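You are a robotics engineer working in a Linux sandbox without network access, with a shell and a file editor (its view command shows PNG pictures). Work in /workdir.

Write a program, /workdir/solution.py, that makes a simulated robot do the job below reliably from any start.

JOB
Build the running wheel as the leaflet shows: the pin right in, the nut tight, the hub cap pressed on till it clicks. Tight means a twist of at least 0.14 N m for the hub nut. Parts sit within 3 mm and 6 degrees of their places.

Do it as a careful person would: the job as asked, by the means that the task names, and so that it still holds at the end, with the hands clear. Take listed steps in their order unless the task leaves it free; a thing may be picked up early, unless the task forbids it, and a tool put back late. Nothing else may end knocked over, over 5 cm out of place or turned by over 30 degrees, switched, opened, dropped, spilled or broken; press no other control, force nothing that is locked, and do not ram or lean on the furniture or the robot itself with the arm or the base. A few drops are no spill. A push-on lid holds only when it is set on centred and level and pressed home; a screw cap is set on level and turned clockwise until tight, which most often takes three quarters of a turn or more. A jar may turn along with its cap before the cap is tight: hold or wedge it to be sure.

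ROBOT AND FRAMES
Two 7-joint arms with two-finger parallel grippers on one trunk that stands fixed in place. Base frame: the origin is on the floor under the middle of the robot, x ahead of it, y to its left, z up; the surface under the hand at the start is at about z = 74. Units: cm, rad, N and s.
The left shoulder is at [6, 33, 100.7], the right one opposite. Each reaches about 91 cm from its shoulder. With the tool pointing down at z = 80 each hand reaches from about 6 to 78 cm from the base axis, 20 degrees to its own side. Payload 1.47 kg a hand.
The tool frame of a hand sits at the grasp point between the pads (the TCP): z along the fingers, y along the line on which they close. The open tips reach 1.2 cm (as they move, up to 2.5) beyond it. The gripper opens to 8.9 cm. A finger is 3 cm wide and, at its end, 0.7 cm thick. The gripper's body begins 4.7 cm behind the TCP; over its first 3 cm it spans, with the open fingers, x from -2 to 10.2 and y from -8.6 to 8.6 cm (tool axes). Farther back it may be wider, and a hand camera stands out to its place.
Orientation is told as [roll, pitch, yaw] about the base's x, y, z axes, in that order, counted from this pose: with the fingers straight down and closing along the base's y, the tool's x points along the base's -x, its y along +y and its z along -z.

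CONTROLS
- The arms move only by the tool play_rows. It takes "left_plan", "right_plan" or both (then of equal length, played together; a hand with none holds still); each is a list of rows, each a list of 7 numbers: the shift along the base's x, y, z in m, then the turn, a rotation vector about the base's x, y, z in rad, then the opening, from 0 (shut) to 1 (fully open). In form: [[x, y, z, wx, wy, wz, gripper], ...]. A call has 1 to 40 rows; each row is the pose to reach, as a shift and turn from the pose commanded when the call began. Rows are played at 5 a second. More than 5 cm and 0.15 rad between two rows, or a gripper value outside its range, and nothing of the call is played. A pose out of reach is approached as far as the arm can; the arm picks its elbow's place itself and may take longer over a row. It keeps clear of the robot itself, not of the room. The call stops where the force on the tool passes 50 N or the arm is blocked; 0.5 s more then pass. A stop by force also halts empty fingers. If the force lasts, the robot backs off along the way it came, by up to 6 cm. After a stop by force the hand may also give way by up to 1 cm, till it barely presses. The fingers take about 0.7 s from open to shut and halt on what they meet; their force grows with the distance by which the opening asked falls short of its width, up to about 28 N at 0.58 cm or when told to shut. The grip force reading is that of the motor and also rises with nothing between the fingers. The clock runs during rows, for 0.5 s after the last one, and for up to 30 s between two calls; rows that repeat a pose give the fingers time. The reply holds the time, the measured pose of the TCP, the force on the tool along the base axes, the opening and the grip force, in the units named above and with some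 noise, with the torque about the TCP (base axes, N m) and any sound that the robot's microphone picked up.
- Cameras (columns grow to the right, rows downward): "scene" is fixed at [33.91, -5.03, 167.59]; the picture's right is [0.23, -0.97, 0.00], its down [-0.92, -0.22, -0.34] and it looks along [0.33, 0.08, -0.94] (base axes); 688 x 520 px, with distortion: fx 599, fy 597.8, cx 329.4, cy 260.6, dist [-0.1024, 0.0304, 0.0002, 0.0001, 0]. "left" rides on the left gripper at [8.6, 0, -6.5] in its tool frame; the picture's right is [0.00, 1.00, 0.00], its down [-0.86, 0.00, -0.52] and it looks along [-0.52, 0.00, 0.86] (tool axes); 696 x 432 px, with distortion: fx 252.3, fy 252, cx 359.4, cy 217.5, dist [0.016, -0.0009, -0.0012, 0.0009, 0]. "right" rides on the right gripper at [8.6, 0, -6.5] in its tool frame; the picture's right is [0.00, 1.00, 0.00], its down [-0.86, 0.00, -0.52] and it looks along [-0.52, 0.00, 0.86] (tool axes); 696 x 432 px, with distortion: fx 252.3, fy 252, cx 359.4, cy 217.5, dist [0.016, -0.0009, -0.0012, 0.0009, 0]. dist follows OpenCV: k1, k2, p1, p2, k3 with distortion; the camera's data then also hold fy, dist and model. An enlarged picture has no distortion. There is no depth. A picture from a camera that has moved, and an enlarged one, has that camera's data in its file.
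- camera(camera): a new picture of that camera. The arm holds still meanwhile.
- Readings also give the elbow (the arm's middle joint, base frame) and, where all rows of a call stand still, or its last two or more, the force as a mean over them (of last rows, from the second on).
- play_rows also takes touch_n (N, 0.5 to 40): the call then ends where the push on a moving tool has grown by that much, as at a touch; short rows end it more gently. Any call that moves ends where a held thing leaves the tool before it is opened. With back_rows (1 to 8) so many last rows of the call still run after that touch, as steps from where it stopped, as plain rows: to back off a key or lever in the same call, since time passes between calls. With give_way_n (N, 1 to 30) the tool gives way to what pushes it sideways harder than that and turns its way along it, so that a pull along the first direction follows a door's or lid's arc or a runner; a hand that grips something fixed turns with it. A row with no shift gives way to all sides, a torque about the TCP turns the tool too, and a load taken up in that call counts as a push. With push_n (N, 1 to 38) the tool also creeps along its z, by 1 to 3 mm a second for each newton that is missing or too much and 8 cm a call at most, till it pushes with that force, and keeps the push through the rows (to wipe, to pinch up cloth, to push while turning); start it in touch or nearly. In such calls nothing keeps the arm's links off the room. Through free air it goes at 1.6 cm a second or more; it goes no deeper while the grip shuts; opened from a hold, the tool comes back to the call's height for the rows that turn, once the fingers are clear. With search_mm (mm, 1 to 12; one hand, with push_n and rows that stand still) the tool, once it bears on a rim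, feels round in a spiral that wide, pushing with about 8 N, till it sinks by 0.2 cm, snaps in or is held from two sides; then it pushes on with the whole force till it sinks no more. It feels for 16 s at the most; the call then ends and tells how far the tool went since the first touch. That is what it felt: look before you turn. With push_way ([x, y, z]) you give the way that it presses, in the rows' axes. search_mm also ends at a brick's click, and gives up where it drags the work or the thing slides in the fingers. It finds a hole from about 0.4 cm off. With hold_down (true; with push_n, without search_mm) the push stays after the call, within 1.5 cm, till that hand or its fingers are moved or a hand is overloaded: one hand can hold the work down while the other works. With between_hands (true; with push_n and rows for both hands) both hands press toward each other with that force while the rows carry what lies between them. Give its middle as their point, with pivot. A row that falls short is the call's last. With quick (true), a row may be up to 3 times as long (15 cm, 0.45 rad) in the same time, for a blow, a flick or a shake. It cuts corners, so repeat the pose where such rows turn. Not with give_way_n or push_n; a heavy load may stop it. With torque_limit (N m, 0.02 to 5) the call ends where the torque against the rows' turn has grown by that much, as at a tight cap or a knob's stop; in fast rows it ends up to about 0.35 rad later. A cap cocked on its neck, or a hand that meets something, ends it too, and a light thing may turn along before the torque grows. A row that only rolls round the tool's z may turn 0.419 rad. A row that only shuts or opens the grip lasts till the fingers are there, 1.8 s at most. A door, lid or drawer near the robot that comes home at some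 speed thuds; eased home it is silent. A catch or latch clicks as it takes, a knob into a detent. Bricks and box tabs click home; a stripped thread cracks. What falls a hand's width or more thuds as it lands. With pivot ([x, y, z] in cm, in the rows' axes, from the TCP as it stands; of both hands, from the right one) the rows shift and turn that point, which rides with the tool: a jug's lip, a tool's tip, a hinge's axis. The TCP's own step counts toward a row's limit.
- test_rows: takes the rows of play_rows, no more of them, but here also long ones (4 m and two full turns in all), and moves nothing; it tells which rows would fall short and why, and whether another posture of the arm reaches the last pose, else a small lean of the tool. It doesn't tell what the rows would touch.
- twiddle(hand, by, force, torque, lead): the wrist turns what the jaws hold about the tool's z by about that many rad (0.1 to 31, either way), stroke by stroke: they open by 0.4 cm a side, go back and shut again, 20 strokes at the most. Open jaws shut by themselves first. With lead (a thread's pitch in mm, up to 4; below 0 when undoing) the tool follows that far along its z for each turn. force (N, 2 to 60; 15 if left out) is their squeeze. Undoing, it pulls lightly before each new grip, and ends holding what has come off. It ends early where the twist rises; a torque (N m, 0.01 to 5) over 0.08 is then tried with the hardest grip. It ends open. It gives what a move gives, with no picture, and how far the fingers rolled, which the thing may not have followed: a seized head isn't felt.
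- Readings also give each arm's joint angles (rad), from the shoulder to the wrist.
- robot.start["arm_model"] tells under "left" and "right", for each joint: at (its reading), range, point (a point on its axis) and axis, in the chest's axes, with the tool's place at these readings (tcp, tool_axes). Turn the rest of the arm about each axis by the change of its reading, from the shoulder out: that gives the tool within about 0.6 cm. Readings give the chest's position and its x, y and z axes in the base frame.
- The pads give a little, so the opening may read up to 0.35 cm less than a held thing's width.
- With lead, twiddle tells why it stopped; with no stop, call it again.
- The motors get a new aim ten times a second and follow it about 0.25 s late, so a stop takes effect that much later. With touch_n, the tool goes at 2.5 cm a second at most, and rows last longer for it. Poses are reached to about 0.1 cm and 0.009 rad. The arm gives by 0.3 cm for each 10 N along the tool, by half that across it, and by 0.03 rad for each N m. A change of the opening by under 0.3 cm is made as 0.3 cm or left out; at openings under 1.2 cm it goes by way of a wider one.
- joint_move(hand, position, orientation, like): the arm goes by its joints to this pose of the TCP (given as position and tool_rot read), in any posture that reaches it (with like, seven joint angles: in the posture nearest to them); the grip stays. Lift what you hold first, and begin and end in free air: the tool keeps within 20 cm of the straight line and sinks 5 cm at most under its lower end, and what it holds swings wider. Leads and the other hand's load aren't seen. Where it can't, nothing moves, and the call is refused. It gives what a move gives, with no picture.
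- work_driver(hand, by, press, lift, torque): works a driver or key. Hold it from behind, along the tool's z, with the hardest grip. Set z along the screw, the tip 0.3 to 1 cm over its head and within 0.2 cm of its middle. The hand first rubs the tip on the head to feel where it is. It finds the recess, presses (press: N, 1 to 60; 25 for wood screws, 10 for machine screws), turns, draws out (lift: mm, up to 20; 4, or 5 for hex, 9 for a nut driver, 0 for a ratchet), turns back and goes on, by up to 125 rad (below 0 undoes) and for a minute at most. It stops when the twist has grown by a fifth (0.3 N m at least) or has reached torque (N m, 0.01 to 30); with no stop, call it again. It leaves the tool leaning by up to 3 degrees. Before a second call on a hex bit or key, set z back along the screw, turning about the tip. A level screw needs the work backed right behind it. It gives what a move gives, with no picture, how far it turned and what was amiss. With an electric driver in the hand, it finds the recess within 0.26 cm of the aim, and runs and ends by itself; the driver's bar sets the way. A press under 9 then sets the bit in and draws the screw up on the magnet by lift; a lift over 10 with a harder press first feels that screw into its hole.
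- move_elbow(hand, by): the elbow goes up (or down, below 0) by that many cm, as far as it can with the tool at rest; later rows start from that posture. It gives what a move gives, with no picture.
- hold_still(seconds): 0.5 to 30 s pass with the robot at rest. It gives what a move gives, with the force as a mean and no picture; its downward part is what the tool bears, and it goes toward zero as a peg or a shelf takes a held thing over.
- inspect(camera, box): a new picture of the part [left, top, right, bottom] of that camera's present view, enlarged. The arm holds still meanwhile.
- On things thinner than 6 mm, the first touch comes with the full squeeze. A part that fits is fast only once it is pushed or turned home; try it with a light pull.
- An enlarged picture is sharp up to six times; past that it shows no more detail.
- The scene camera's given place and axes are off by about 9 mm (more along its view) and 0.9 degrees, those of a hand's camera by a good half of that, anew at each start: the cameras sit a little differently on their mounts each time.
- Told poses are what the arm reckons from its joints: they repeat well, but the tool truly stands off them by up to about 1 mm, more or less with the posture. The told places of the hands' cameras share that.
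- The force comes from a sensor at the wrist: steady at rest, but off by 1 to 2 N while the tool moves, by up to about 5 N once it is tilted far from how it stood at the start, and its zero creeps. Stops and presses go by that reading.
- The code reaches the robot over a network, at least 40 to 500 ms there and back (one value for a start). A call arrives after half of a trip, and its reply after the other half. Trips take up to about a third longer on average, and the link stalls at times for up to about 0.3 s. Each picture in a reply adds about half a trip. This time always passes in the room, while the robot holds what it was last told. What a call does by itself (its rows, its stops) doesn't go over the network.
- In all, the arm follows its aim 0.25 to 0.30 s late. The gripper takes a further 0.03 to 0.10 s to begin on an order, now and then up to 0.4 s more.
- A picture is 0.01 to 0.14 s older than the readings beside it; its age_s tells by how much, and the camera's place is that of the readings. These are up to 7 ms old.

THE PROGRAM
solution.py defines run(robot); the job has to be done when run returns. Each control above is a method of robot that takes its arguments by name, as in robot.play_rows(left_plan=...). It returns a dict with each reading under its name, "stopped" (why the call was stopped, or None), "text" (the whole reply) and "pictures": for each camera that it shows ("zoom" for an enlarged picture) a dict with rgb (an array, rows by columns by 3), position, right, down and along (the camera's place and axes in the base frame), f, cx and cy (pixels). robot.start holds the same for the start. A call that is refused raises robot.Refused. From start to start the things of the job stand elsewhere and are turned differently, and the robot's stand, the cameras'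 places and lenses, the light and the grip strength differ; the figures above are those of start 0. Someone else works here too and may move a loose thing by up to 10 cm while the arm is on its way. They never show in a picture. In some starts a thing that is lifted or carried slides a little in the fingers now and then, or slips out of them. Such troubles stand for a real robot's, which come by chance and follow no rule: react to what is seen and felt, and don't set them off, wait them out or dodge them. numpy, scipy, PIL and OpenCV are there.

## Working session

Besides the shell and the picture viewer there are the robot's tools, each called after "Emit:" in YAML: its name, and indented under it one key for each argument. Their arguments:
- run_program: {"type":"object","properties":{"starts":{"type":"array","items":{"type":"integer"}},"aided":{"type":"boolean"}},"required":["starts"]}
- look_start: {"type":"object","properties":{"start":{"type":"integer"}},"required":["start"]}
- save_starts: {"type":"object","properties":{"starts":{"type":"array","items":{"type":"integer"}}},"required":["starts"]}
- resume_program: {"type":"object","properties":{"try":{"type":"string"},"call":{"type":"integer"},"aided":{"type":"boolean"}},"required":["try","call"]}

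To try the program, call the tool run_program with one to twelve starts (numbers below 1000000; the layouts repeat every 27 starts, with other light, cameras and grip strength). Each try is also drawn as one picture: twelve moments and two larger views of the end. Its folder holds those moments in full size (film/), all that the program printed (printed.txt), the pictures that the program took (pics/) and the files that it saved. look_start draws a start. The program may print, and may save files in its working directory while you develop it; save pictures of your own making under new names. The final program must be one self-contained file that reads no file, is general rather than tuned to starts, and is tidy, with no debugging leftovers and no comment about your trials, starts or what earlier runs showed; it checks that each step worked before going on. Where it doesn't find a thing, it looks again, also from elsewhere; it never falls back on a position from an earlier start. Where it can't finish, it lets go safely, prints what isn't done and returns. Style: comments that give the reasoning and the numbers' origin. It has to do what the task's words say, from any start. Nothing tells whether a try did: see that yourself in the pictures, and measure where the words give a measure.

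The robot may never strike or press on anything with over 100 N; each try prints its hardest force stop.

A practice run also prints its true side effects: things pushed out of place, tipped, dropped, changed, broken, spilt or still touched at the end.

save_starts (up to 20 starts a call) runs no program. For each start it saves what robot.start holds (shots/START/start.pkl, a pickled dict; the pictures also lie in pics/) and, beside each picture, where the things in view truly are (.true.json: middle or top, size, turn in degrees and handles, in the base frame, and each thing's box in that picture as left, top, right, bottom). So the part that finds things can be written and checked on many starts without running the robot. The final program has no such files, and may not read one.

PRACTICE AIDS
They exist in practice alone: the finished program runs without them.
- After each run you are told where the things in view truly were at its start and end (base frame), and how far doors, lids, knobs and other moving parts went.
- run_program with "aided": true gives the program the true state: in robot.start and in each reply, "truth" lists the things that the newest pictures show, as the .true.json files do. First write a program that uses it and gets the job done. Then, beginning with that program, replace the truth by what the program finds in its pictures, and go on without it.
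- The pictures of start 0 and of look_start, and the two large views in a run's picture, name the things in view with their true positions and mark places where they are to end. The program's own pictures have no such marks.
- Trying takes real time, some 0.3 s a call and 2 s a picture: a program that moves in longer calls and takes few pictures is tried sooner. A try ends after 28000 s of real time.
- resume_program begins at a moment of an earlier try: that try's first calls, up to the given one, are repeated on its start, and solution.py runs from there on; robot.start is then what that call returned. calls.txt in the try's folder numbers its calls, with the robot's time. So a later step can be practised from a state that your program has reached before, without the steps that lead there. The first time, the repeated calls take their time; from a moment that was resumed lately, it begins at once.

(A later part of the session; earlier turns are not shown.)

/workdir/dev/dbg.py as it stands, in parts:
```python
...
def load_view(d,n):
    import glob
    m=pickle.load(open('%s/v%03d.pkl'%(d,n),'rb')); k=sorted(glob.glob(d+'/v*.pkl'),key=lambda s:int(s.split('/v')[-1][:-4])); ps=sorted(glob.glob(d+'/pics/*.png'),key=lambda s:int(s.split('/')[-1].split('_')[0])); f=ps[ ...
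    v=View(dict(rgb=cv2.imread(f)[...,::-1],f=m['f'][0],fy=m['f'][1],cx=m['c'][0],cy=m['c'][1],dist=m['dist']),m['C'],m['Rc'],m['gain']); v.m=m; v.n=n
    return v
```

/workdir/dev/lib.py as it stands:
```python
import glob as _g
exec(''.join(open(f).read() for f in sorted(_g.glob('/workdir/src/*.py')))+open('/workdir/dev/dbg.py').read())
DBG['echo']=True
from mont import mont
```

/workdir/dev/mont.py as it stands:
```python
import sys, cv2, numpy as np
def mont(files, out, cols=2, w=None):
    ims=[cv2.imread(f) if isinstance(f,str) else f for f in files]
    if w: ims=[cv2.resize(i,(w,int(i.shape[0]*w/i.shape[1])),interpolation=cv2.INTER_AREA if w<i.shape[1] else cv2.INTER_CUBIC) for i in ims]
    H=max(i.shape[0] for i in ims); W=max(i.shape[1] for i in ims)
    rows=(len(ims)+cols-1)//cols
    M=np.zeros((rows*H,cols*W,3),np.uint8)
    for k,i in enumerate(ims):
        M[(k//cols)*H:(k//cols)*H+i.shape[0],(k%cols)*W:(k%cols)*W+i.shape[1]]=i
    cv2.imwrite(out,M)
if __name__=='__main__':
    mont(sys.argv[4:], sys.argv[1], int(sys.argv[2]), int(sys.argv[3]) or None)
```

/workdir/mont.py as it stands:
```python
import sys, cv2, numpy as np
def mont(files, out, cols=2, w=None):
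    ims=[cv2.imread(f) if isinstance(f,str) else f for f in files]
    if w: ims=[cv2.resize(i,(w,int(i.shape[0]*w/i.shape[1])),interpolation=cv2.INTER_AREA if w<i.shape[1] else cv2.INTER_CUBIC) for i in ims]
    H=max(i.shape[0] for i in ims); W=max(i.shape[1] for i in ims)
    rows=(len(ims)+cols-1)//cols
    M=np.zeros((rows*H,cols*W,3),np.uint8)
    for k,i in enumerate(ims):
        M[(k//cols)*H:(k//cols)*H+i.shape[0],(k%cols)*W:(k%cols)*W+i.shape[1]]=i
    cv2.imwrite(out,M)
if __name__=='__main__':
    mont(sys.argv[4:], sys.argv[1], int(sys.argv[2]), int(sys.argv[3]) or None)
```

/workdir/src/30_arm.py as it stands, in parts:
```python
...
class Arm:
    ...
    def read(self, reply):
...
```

Emit:
run_program:
  starts: [27,32,41,42,43,53]
  aided: true

```text
start 27: the program ran to its end; ended at 65 s after 53 calls; force stops 0; side effects: none; picture: runs/020_start27/film.png
truly, at the start (base frame, cm): wheel upright middle [63.7, -4.2, 79.8], turned -90.0 degrees; locking pin middle [47.1, -11.9, 74.6], turned -93.0 degrees; nylon washer middle [70.5, -12.2, 75.9], turned -90.0 degrees; nylon washer middle [70.5, -18.7, 75.9], turned -90.0 degrees; axle spacer middle [73.9, 11.4, 75.5], turned -72.0 degrees; ball bearing middle [64.5, -12.2, 76.0], turned -90.0 degrees; ball bearing middle [64.5, -18.7, 76.0], turned -90.0 degrees; wheel drum middle [64.1, 28.3, 78.0], turned -91.0 degrees; hub nut middle [57.0, -24.4, 75.6], turned -70.0 degrees; hub cap middle [48.8, -19.9, 75.7], turned 75.0 degrees; running wheel work board middle [63.0, 9.3, 75.1], turned -90.0 degrees; wheel foot middle [64.0, 9.3, 77.1], turned -90.0 degrees; blue t-shirt middle [73.2, -38.7, 77.5], its own corners (two of the hem, then the upper outer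 ends) [[65.5, -39.4, 74.5], [72.7, -38.5, 74.5], [78.3, -48.8, 74.5], [67.8, -31.2, 74.5]], the middle of its top edge [81.8, -41.1, 74.9], 20% lying open; laundry basket middle [73.0, -40.0, 78.0], turned -90.0 degrees
truly, at the end (base frame, cm): wheel upright middle [63.7, -4.2, 79.8], turned -90.0 degrees; locking pin middle [47.1, -11.9, 74.6], turned -93.0 degrees; nylon washer middle [70.5, -12.2, 75.9], turned -90.0 degrees; nylon washer middle [70.5, -18.7, 75.9], turned -90.0 degrees; axle spacer middle [73.9, 11.4, 75.5], turned -72.0 degrees; ball bearing middle [64.5, -12.2, 76.0], turned -90.0 degrees; ball bearing middle [64.5, -18.7, 76.0], turned -90.0 degrees; wheel drum middle [64.1, 28.3, 78.0], turned -91.0 degrees; hub nut middle [57.0, -24.4, 75.6], turned -70.0 degrees; hub cap middle [48.8, -19.9, 75.7], turned 75.0 degrees; wheel foot middle [64.0, 9.3, 77.1], turned -90.0 degrees; running wheel work board middle [63.0, 9.3, 75.1], turned -90.0 degrees; leaflet middle [92.7, 13.1, 87.3], turned -89.0 degrees

start 32: the program ran to its end; ended at 61 s after 53 calls; force stops 0; side effects: none; picture: runs/020_start32/film.png
truly, at the start (base frame, cm): wheel upright middle [63.7, -4.2, 79.8], turned -90.0 degrees; locking pin middle [46.0, -3.7, 74.6], turned -69.0 degrees; nylon washer middle [70.5, -12.2, 75.9], turned -90.0 degrees; nylon washer middle [70.5, -18.7, 75.9], turned -90.0 degrees; axle spacer middle [59.5, -9.4, 75.5], turned -85.0 degrees; ball bearing middle [64.5, -12.2, 76.0], turned -90.0 degrees; ball bearing middle [64.5, -18.7, 76.0], turned -90.0 degrees; wheel drum middle [59.3, 31.0, 78.0], turned 89.0 degrees; hub nut middle [60.3, -20.9, 75.6], turned -16.0 degrees; hub cap middle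 [45.2, -21.5, 74.8], turned -89.0 degrees; blue t-shirt middle [73.2, -38.7, 77.5], its own corners (two of the hem, then the upper outer ends) [[65.5, -39.4, 74.5], [72.7, -38.5, 74.5], [78.3, -48.8, 74.5], [67.8, -31.2, 74.5]], the middle of its top edge [81.8, -41.1, 74.9], 20% lying open; laundry basket middle [73.0, -40.0, 78.0], turned -90.0 degrees; running wheel work board middle [63.0, 9.3, 75.1], turned -90.0 degrees; wheel foot middle [64.0, 9.3, 77.1], turned -90.0 degrees
truly, at the end (base frame, cm): wheel upright middle [63.7, -4.2, 79.8], turned -90.0 degrees; locking pin middle [46.0, -3.7, 74.6], turned -69.0 degrees; nylon washer middle [70.5, -12.2, 75.9], turned -90.0 degrees; nylon washer middle [70.5, -18.7, 75.9], turned -90.0 degrees; axle spacer middle [59.5, -9.4, 75.5], turned -85.0 degrees; ball bearing middle [64.5, -12.2, 76.0], turned -90.0 degrees; ball bearing middle [64.5, -18.7, 76.0], turned -90.0 degrees; wheel drum middle [59.3, 31.0, 78.0], turned 89.0 degrees; hub nut middle [60.3, -20.9, 75.6], turned -16.0 degrees; hub cap middle [45.2, -21.5, 74.8], turned -89.0 degrees; wheel foot middle [64.0, 9.3, 77.1], turned -90.0 degrees; running wheel work board middle [63.0, 9.3, 75.1], turned -90.0 degrees; leaflet middle [89.3, 8.1, 87.3], turned -90.0 degrees

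start 41: the program ran to its end; ended at 65 s after 53 calls; force stops 0; side effects: none; picture: runs/020_start41/film.png
truly, at the start (base frame, cm): wheel upright middle [63.7, -4.2, 79.8], turned -90.0 degrees; locking pin middle [47.9, -12.0, 75.1], turned -108.0 degrees; nylon washer middle [70.5, -12.2, 75.9], turned -90.0 degrees; nylon washer middle [70.5, -18.7, 75.9], turned -90.0 degrees; axle spacer middle [79.4, -6.1, 74.8], turned 96.0 degrees; ball bearing middle [64.5, -12.2, 76.0], turned -90.0 degrees; ball bearing middle [64.5, -18.7, 76.0], turned -90.0 degrees; wheel drum middle [67.0, 31.5, 78.0], turned -124.0 degrees; hub nut middle [63.2, -23.2, 75.6], turned 179.0 degrees; hub cap middle [53.0, -24.1, 75.7], turned -106.0 degrees; blue t-shirt middle [73.2, -38.7, 77.5], its own corners (two of the hem, then the upper outer ends) [[65.5, -39.4, 74.5], [72.7, -38.5, 74.5], [78.3, -48.8, 74.5], [67.8, -31.2, 74.5]], the middle of its top edge [81.8, -41.1, 74.9], 20% lying open; laundry basket middle [73.0, -40.0, 78.0], turned -90.0 degrees; running wheel work board middle [63.0, 9.3, 75.1], turned -90.0 degrees; wheel foot middle [64.0, 9.3, 77.1], turned -90.0 degrees
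truly, at the end (base frame, cm): wheel upright middle [63.7, -4.2, 79.8], turned -90.0 degrees; locking pin middle [47.9, -12.0, 75.1], turned -108.0 degrees; nylon washer middle [70.5, -12.2, 75.9], turned -90.0 degrees; nylon washer middle [70.5, -18.7, 75.9], turned -90.0 degrees; axle spacer middle [79.4, -6.1, 74.8], turned 96.0 degrees; ball bearing middle [64.5, -12.2, 76.0], turned -90.0 degrees; ball bearing middle [64.5, -18.7, 76.0], turned -90.0 degrees; wheel drum middle [67.0, 31.5, 78.0], turned -124.0 degrees; hub nut middle [63.2, -23.2, 75.6], turned 179.0 degrees; hub cap middle [53.0, -24.1, 75.7], turned -106.0 degrees; wheel foot middle [64.0, 9.3, 77.1], turned -90.0 degrees; running wheel work board middle [63.0, 9.3, 75.1], turned -90.0 degrees; leaflet middle [93.0, 5.0, 87.3], turned -90.0 degrees

start 42: the program ran to its end; ended at 70 s after 53 calls; force stops 0; side effects: none; picture: runs/020_start42/film.png
truly, at the start (base frame, cm): wheel upright middle [63.7, -4.2, 79.8], turned -90.0 degrees; locking pin middle [48.8, -7.1, 75.3], turned -141.0 degrees; nylon washer middle [70.5, -12.2, 75.9], turned -90.0 degrees; nylon washer middle [70.5, -18.7, 75.9], turned -90.0 degrees; axle spacer middle [79.3, 4.2, 74.8], turned 96.0 degrees; ball bearing middle [64.5, -12.2, 76.0], turned -90.0 degrees; ball bearing middle [64.5, -18.7, 76.0], turned -90.0 degrees; wheel drum middle [63.5, 28.4, 78.0], turned 93.0 degrees; hub nut middle [56.3, -14.5, 75.6], turned -115.0 degrees; hub cap middle [50.9, -25.9, 74.9], turned 8.0 degrees; running wheel work board middle [63.0, 9.3, 75.1], turned -90.0 degrees; wheel foot middle [64.0, 9.3, 77.1], turned -90.0 degrees
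truly, at the end (base frame, cm): wheel upright middle [63.7, -4.2, 79.8], turned -90.0 degrees; locking pin middle [48.8, -7.1, 75.3], turned -141.0 degrees; nylon washer middle [70.5, -12.2, 75.9], turned -90.0 degrees; nylon washer middle [70.5, -18.7, 75.9], turned -90.0 degrees; axle spacer middle [79.3, 4.2, 74.8], turned 96.0 degrees; ball bearing middle [64.5, -12.2, 76.0], turned -90.0 degrees; ball bearing middle [64.5, -18.7, 76.0], turned -90.0 degrees; wheel drum middle [63.5, 28.4, 78.0], turned 93.0 degrees; hub nut middle [56.3, -14.5, 75.6], turned -115.0 degrees; hub cap middle [50.9, -25.9, 74.9], turned 8.0 degrees; wheel foot middle [64.0, 9.3, 77.1], turned -90.0 degrees; running wheel work board middle [63.0, 9.3, 75.1], turned -90.0 degrees; leaflet middle [91.8, 7.1, 87.3], turned -90.0 degrees

start 43: the program ran to its end; ended at 65 s after 53 calls; force stops 0; side effects: none; picture: runs/020_start43/film.png
truly, at the start (base frame, cm): wheel upright middle [68.7, -4.2, 79.8], turned -90.0 degrees; locking pin middle [56.2, -13.8, 75.5], turned 1.0 degrees; nylon washer middle [75.5, -12.2, 75.9], turned -90.0 degrees; nylon washer middle [75.5, -18.7, 75.9], turned -90.0 degrees; axle spacer middle [83.9, -5.2, 74.6], turned 76.0 degrees; ball bearing middle [69.5, -12.2, 76.0], turned -90.0 degrees; ball bearing middle [69.5, -18.7, 76.0], turned -90.0 degrees; wheel drum middle [69.0, 30.8, 78.0], turned -90.0 degrees; hub nut middle [66.3, -23.6, 75.6], turned 63.0 degrees; hub cap middle [49.8, -17.4, 74.8], turned -79.0 degrees; running wheel work board middle [68.0, 9.3, 75.1], turned -90.0 degrees; wheel foot middle [69.0, 9.3, 77.1], turned -90.0 degrees; blue t-shirt middle [78.2, -38.7, 77.5], its own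 corners (two of the hem, then the upper outer ends) [[70.5, -39.4, 74.5], [77.7, -38.5, 74.5], [83.3, -48.8, 74.5], [72.8, -31.2, 74.5]], the middle of its top edge [86.8, -41.1, 74.9], 20% lying open; laundry basket middle [78.0, -40.0, 78.0], turned -90.0 degrees
truly, at the end (base frame, cm): wheel upright middle [68.7, -4.2, 79.8], turned -90.0 degrees; locking pin middle [56.2, -13.8, 75.5], turned 1.0 degrees; nylon washer middle [75.5, -12.2, 75.9], turned -90.0 degrees; nylon washer middle [75.5, -18.7, 75.9], turned -90.0 degrees; axle spacer middle [83.9, -5.2, 74.6], turned 76.0 degrees; ball bearing middle [69.5, -12.2, 76.0], turned -90.0 degrees; ball bearing middle [69.5, -18.7, 76.0], turned -90.0 degrees; wheel drum middle [69.0, 30.8, 78.0], turned -90.0 degrees; hub nut middle [66.3, -23.6, 75.6], turned 63.0 degrees; hub cap middle [49.8, -17.4, 74.8], turned -79.0 degrees; wheel foot middle [69.0, 9.3, 77.1], turned -90.0 degrees; running wheel work board middle [68.0, 9.3, 75.1], turned -90.0 degrees; leaflet middle [97.1, 3.4, 87.3], turned -87.0 degrees

start 53: the program ran to its end; ended at 61 s after 53 calls; force stops 0; side effects: none; picture: runs/020_start53/film.png
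truly, at the start (base frame, cm): wheel upright middle [68.7, -4.2, 79.8], turned -90.0 degrees; locking pin middle [54.9, -11.6, 75.5], turned -107.0 degrees; nylon washer middle [75.5, -12.2, 75.9], turned -90.0 degrees; nylon washer middle [75.5, -18.7, 75.9], turned -90.0 degrees; axle spacer middle [81.6, -9.6, 75.5], turned -4.0 degrees; ball bearing middle [69.5, -12.2, 76.0], turned -90.0 degrees; ball bearing middle [69.5, -18.7, 76.0], turned -90.0 degrees; wheel drum middle [69.0, 30.8, 78.0], turned -90.0 degrees; hub nut middle [60.5, -25.8, 74.9], turned 15.0 degrees; hub cap middle [50.1, -21.6, 74.8], turned 122.0 degrees; running wheel work board middle [68.0, 9.3, 75.1], turned -90.0 degrees; wheel foot middle [69.0, 9.3, 77.1], turned -90.0 degrees; blue t-shirt middle [78.3, -38.7, 77.5], its own corners (two of the hem, then the upper outer ends) [[70.5, -39.4, 74.5], [77.7, -38.4, 74.5], [83.3, -48.8, 74.5], [72.9, -31.1, 74.5]], the middle of its top edge [86.8, -41.1, 74.9], 20% lying open; laundry basket middle [78.0, -40.0, 78.0], turned -90.0 degrees
truly, at the end (base frame, cm): wheel upright middle [68.7, -4.2, 79.8], turned -90.0 degrees; locking pin middle [54.9, -11.6, 75.5], turned -107.0 degrees; nylon washer middle [75.5, -12.2, 75.9], turned -90.0 degrees; nylon washer middle [75.5, -18.7, 75.9], turned -90.0 degrees; axle spacer middle [81.6, -9.6, 75.5], turned -4.0 degrees; ball bearing middle [69.5, -12.2, 76.0], turned -90.0 degrees; ball bearing middle [69.5, -18.7, 76.0], turned -90.0 degrees; wheel drum middle [69.0, 30.8, 78.0], turned -90.0 degrees; hub nut middle [60.5, -25.8, 74.9], turned 15.0 degrees; hub cap middle [50.1, -21.6, 74.8], turned 122.0 degrees; wheel foot middle [69.0, 9.3, 77.1], turned -90.0 degrees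; running wheel work board middle [68.0, 9.3, 75.1], turned -90.0 degrees; leaflet middle [95.7, 2.0, 87.3], turned -85.0 degrees
```

```bash
cd /workdir; cat > dev/t.py <<'E'
exec(open('dev/lib.py').read())
ims=[]
for s in (27,32,41,42,43,53):
    d='runs/020_start%d'%s; meta,T=pickle.load(open(d+'/meta.pkl','rb'))
    ims+=[load_view(d,n).rgb[...,::-1].astype(np.uint8) for n,k,t in meta[:4]]
mont(ims,'v/a.png',4,440)
E
rm -f v/a.png; python3 dev/t.py; grep -h cal runs/020*/log.txt
```

```text
[5] right cal [-0.27 -0.4   0.08] [-0.34  0.02  0.06] 0.99
[8] left cal [-0.31 -0.06  0.01] [-0.59  0.15  0.23] 0.99
[5] right cal [0. 0. 0.] [0. 0. 0.] 0.30
[8] left cal [0. 0. 0.] [0. 0. 0.] 0.25
[5] right cal [ 0.04 -0.04 -0.3 ] [-0.08  0.    0.02] 0.63
[8] left cal [0. 0. 0.] [0. 0. 0.] 0.40
[5] right cal [-0.84 -0.12  1.16] [ 0.47  0.16 -0.29] 0.97
[8] left cal [0. 0. 0.] [0. 0. 0.] 0.36
[5] right cal [0.09 0.36 0.17] [-0.13  0.08  0.04] 1.00
[8] left cal [ 0.16 -0.08 -0.18] [-0.52 -0.17  0.39] 1.00
[5] right cal [-0.09  0.23 -0.45] [-0.04 -0.08  0.11] 1.00
[8] left cal [-0.43 -0.19  0.5 ] [ 0.28  0.01 -0.28] 1.00
```

View /workdir/v/a.png

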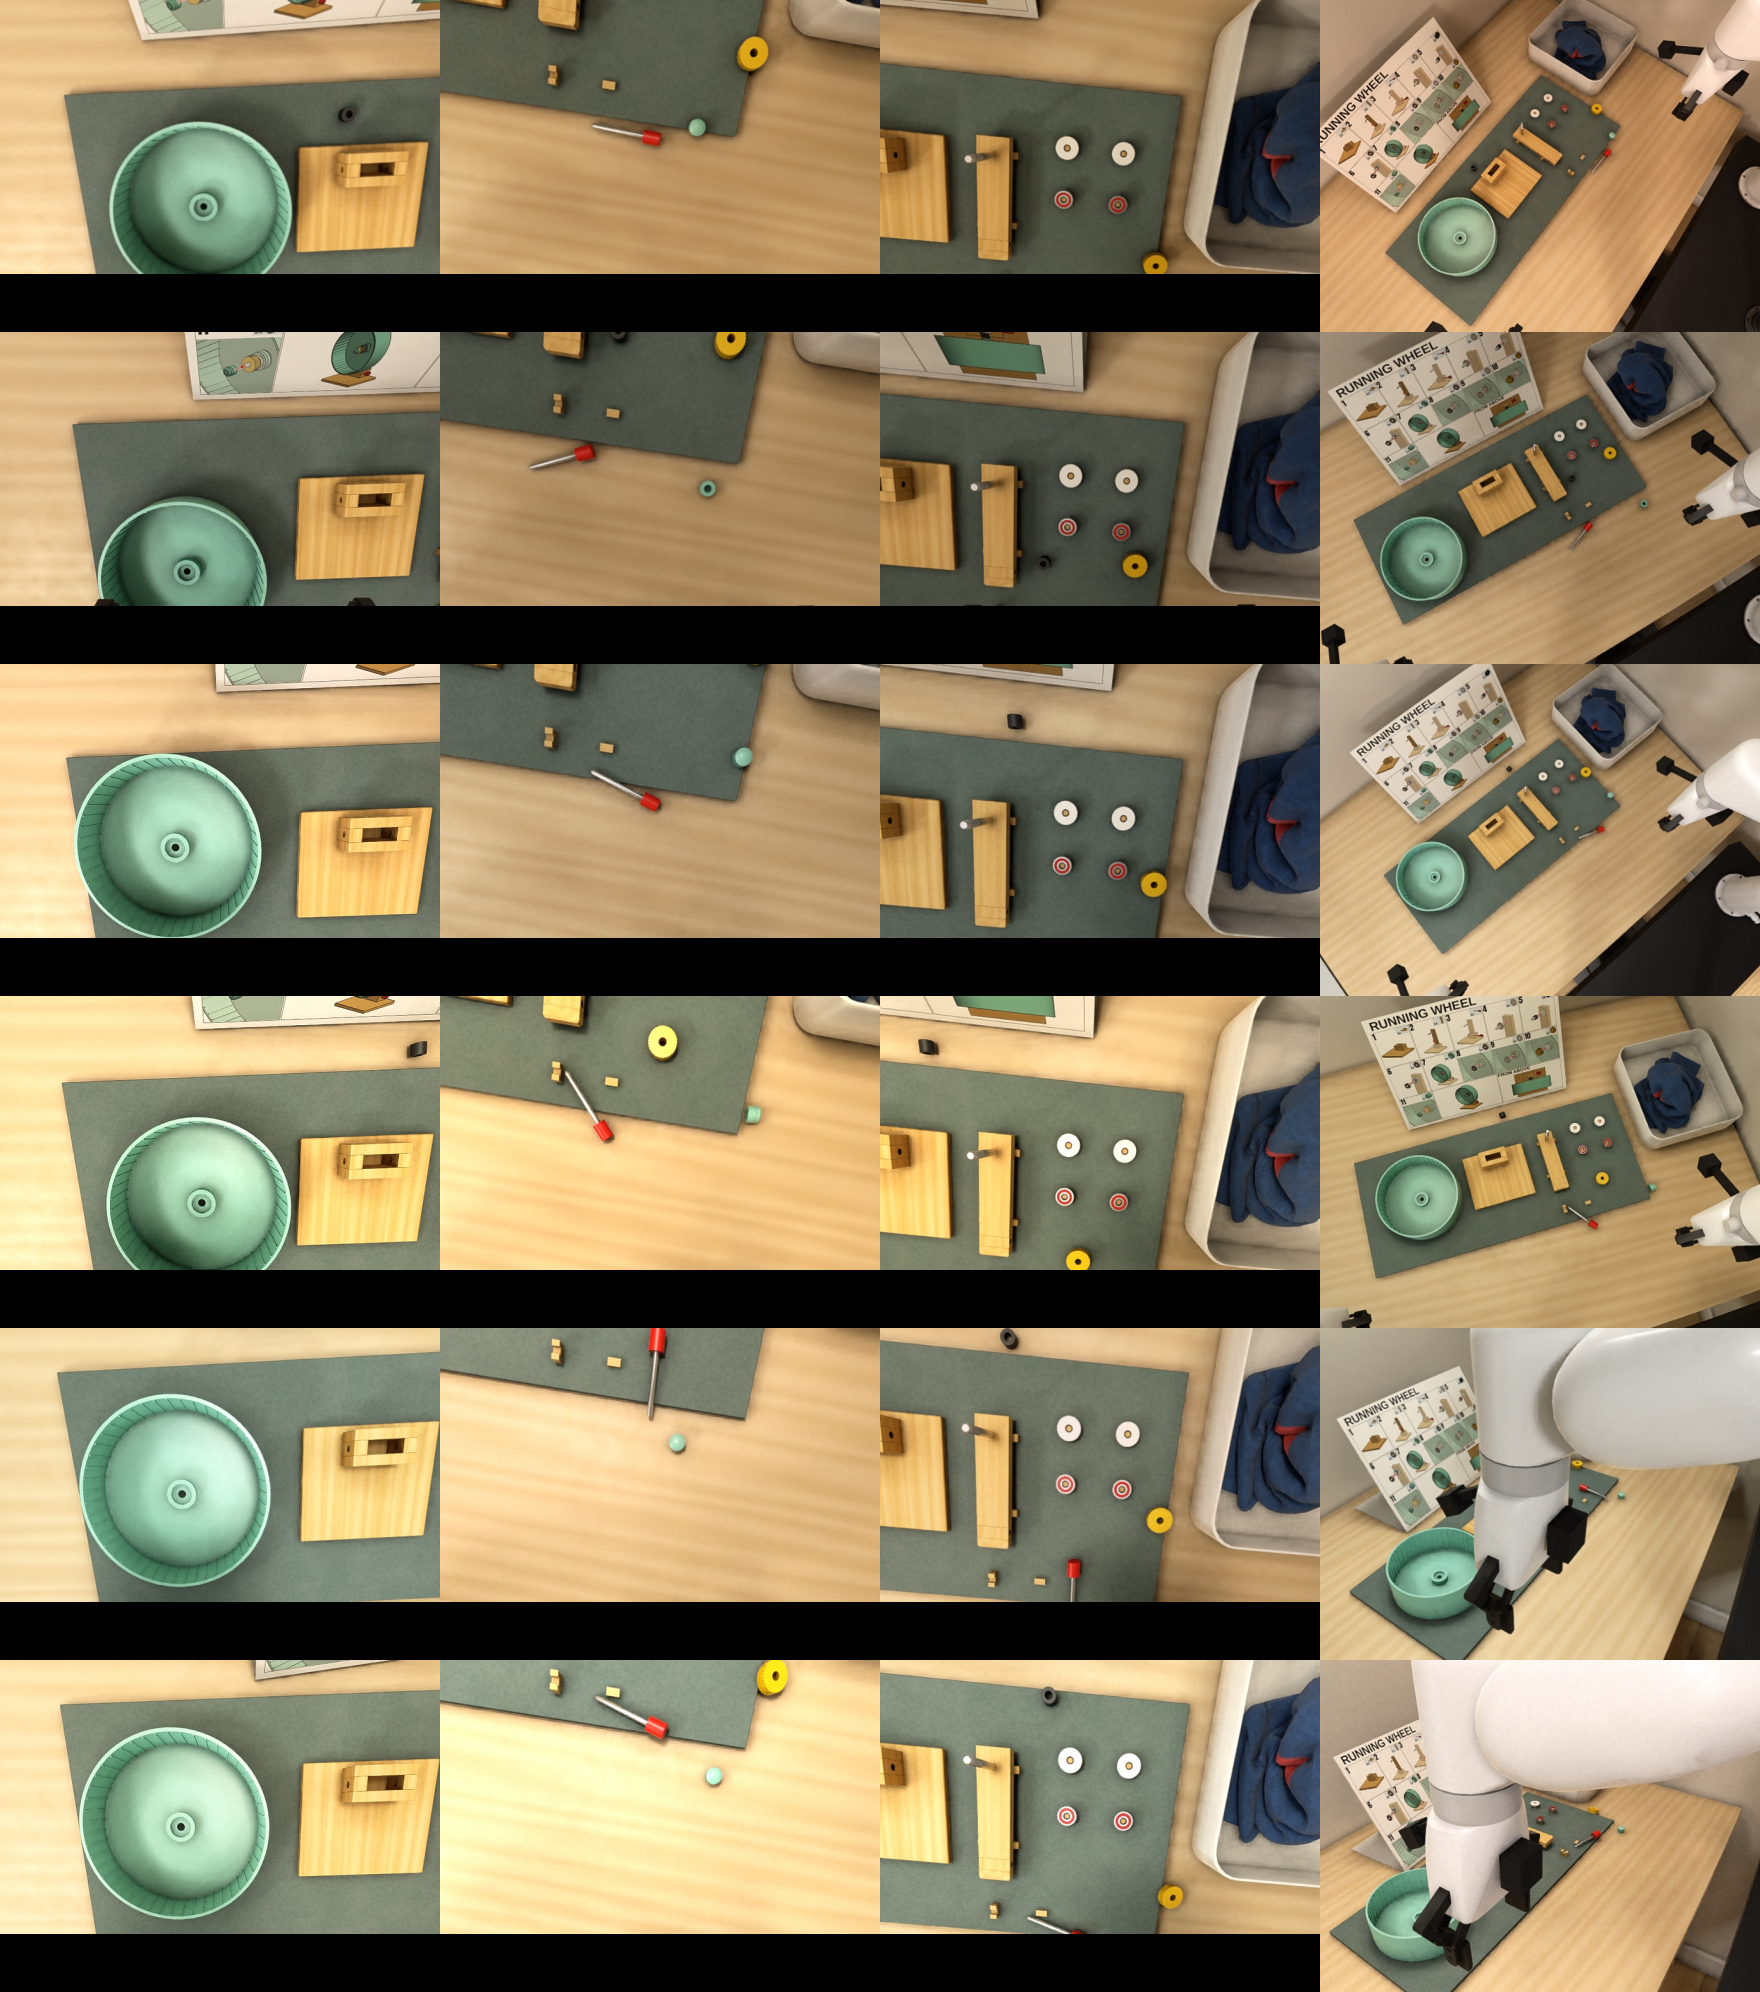

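```bash
cd /workdir && sed -i "s#glob.glob(d+'/pics/\*.png')#glob.glob(d+'/pics/*_zoom.png')#" dev/dbg.py && rm -f v/a.png && ls runs/020_start32/f0* && python3 mont.py v/a.png 4 420 runs/020_start{32,41,42}/f00*.jpg
```

```text
runs/020_start32/f004.jpg
runs/020_start32/f005.jpg
runs/020_start32/f007.jpg
runs/020_start32/f008.jpg
```

View /workdir/v/a.png

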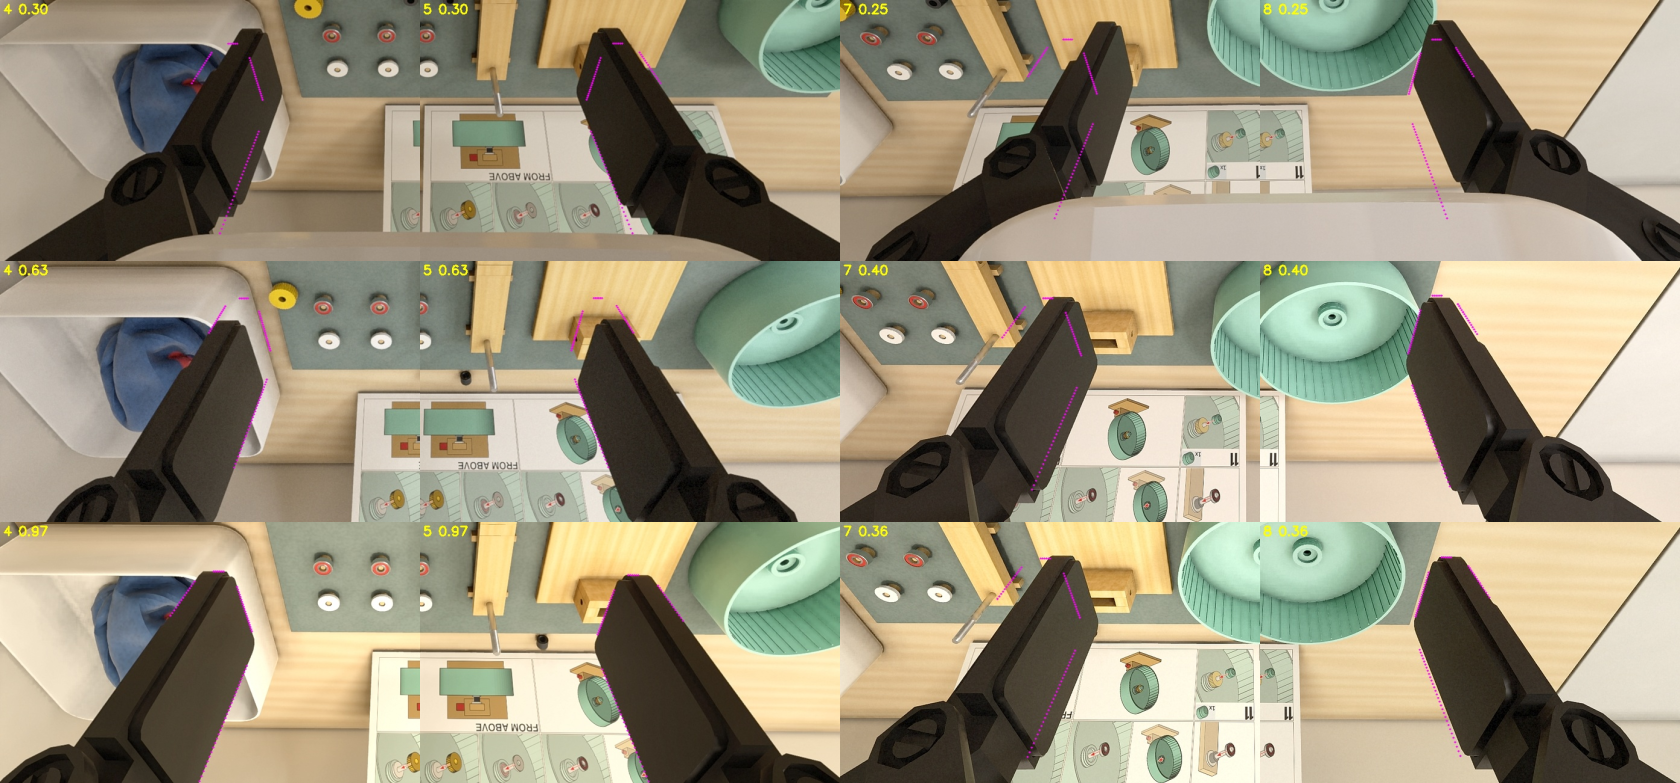

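```bash
cd /workdir; ls; wc -l src/*.py dev/*.py
```

```text
build.py
dev
mont.py
pics
runs
shots
show.sh
solution.py
src
start0
v
   54 src/10_math.py
  150 src/20_vision.py
   49 src/25_shapes.py
  174 src/30_arm.py
   40 dev/base.py
   49 dev/dbg.py
   16 dev/e1.py
   24 dev/e2.py
   16 dev/e3.py
   22 dev/e4.py
   21 dev/ex.py
   21 dev/kin.py
   17 dev/lay.py
    4 dev/lib.py
   12 dev/mont.py
    6 dev/t.py
    9 dev/t2.py
   60 dev/vis.py
  744 total
```

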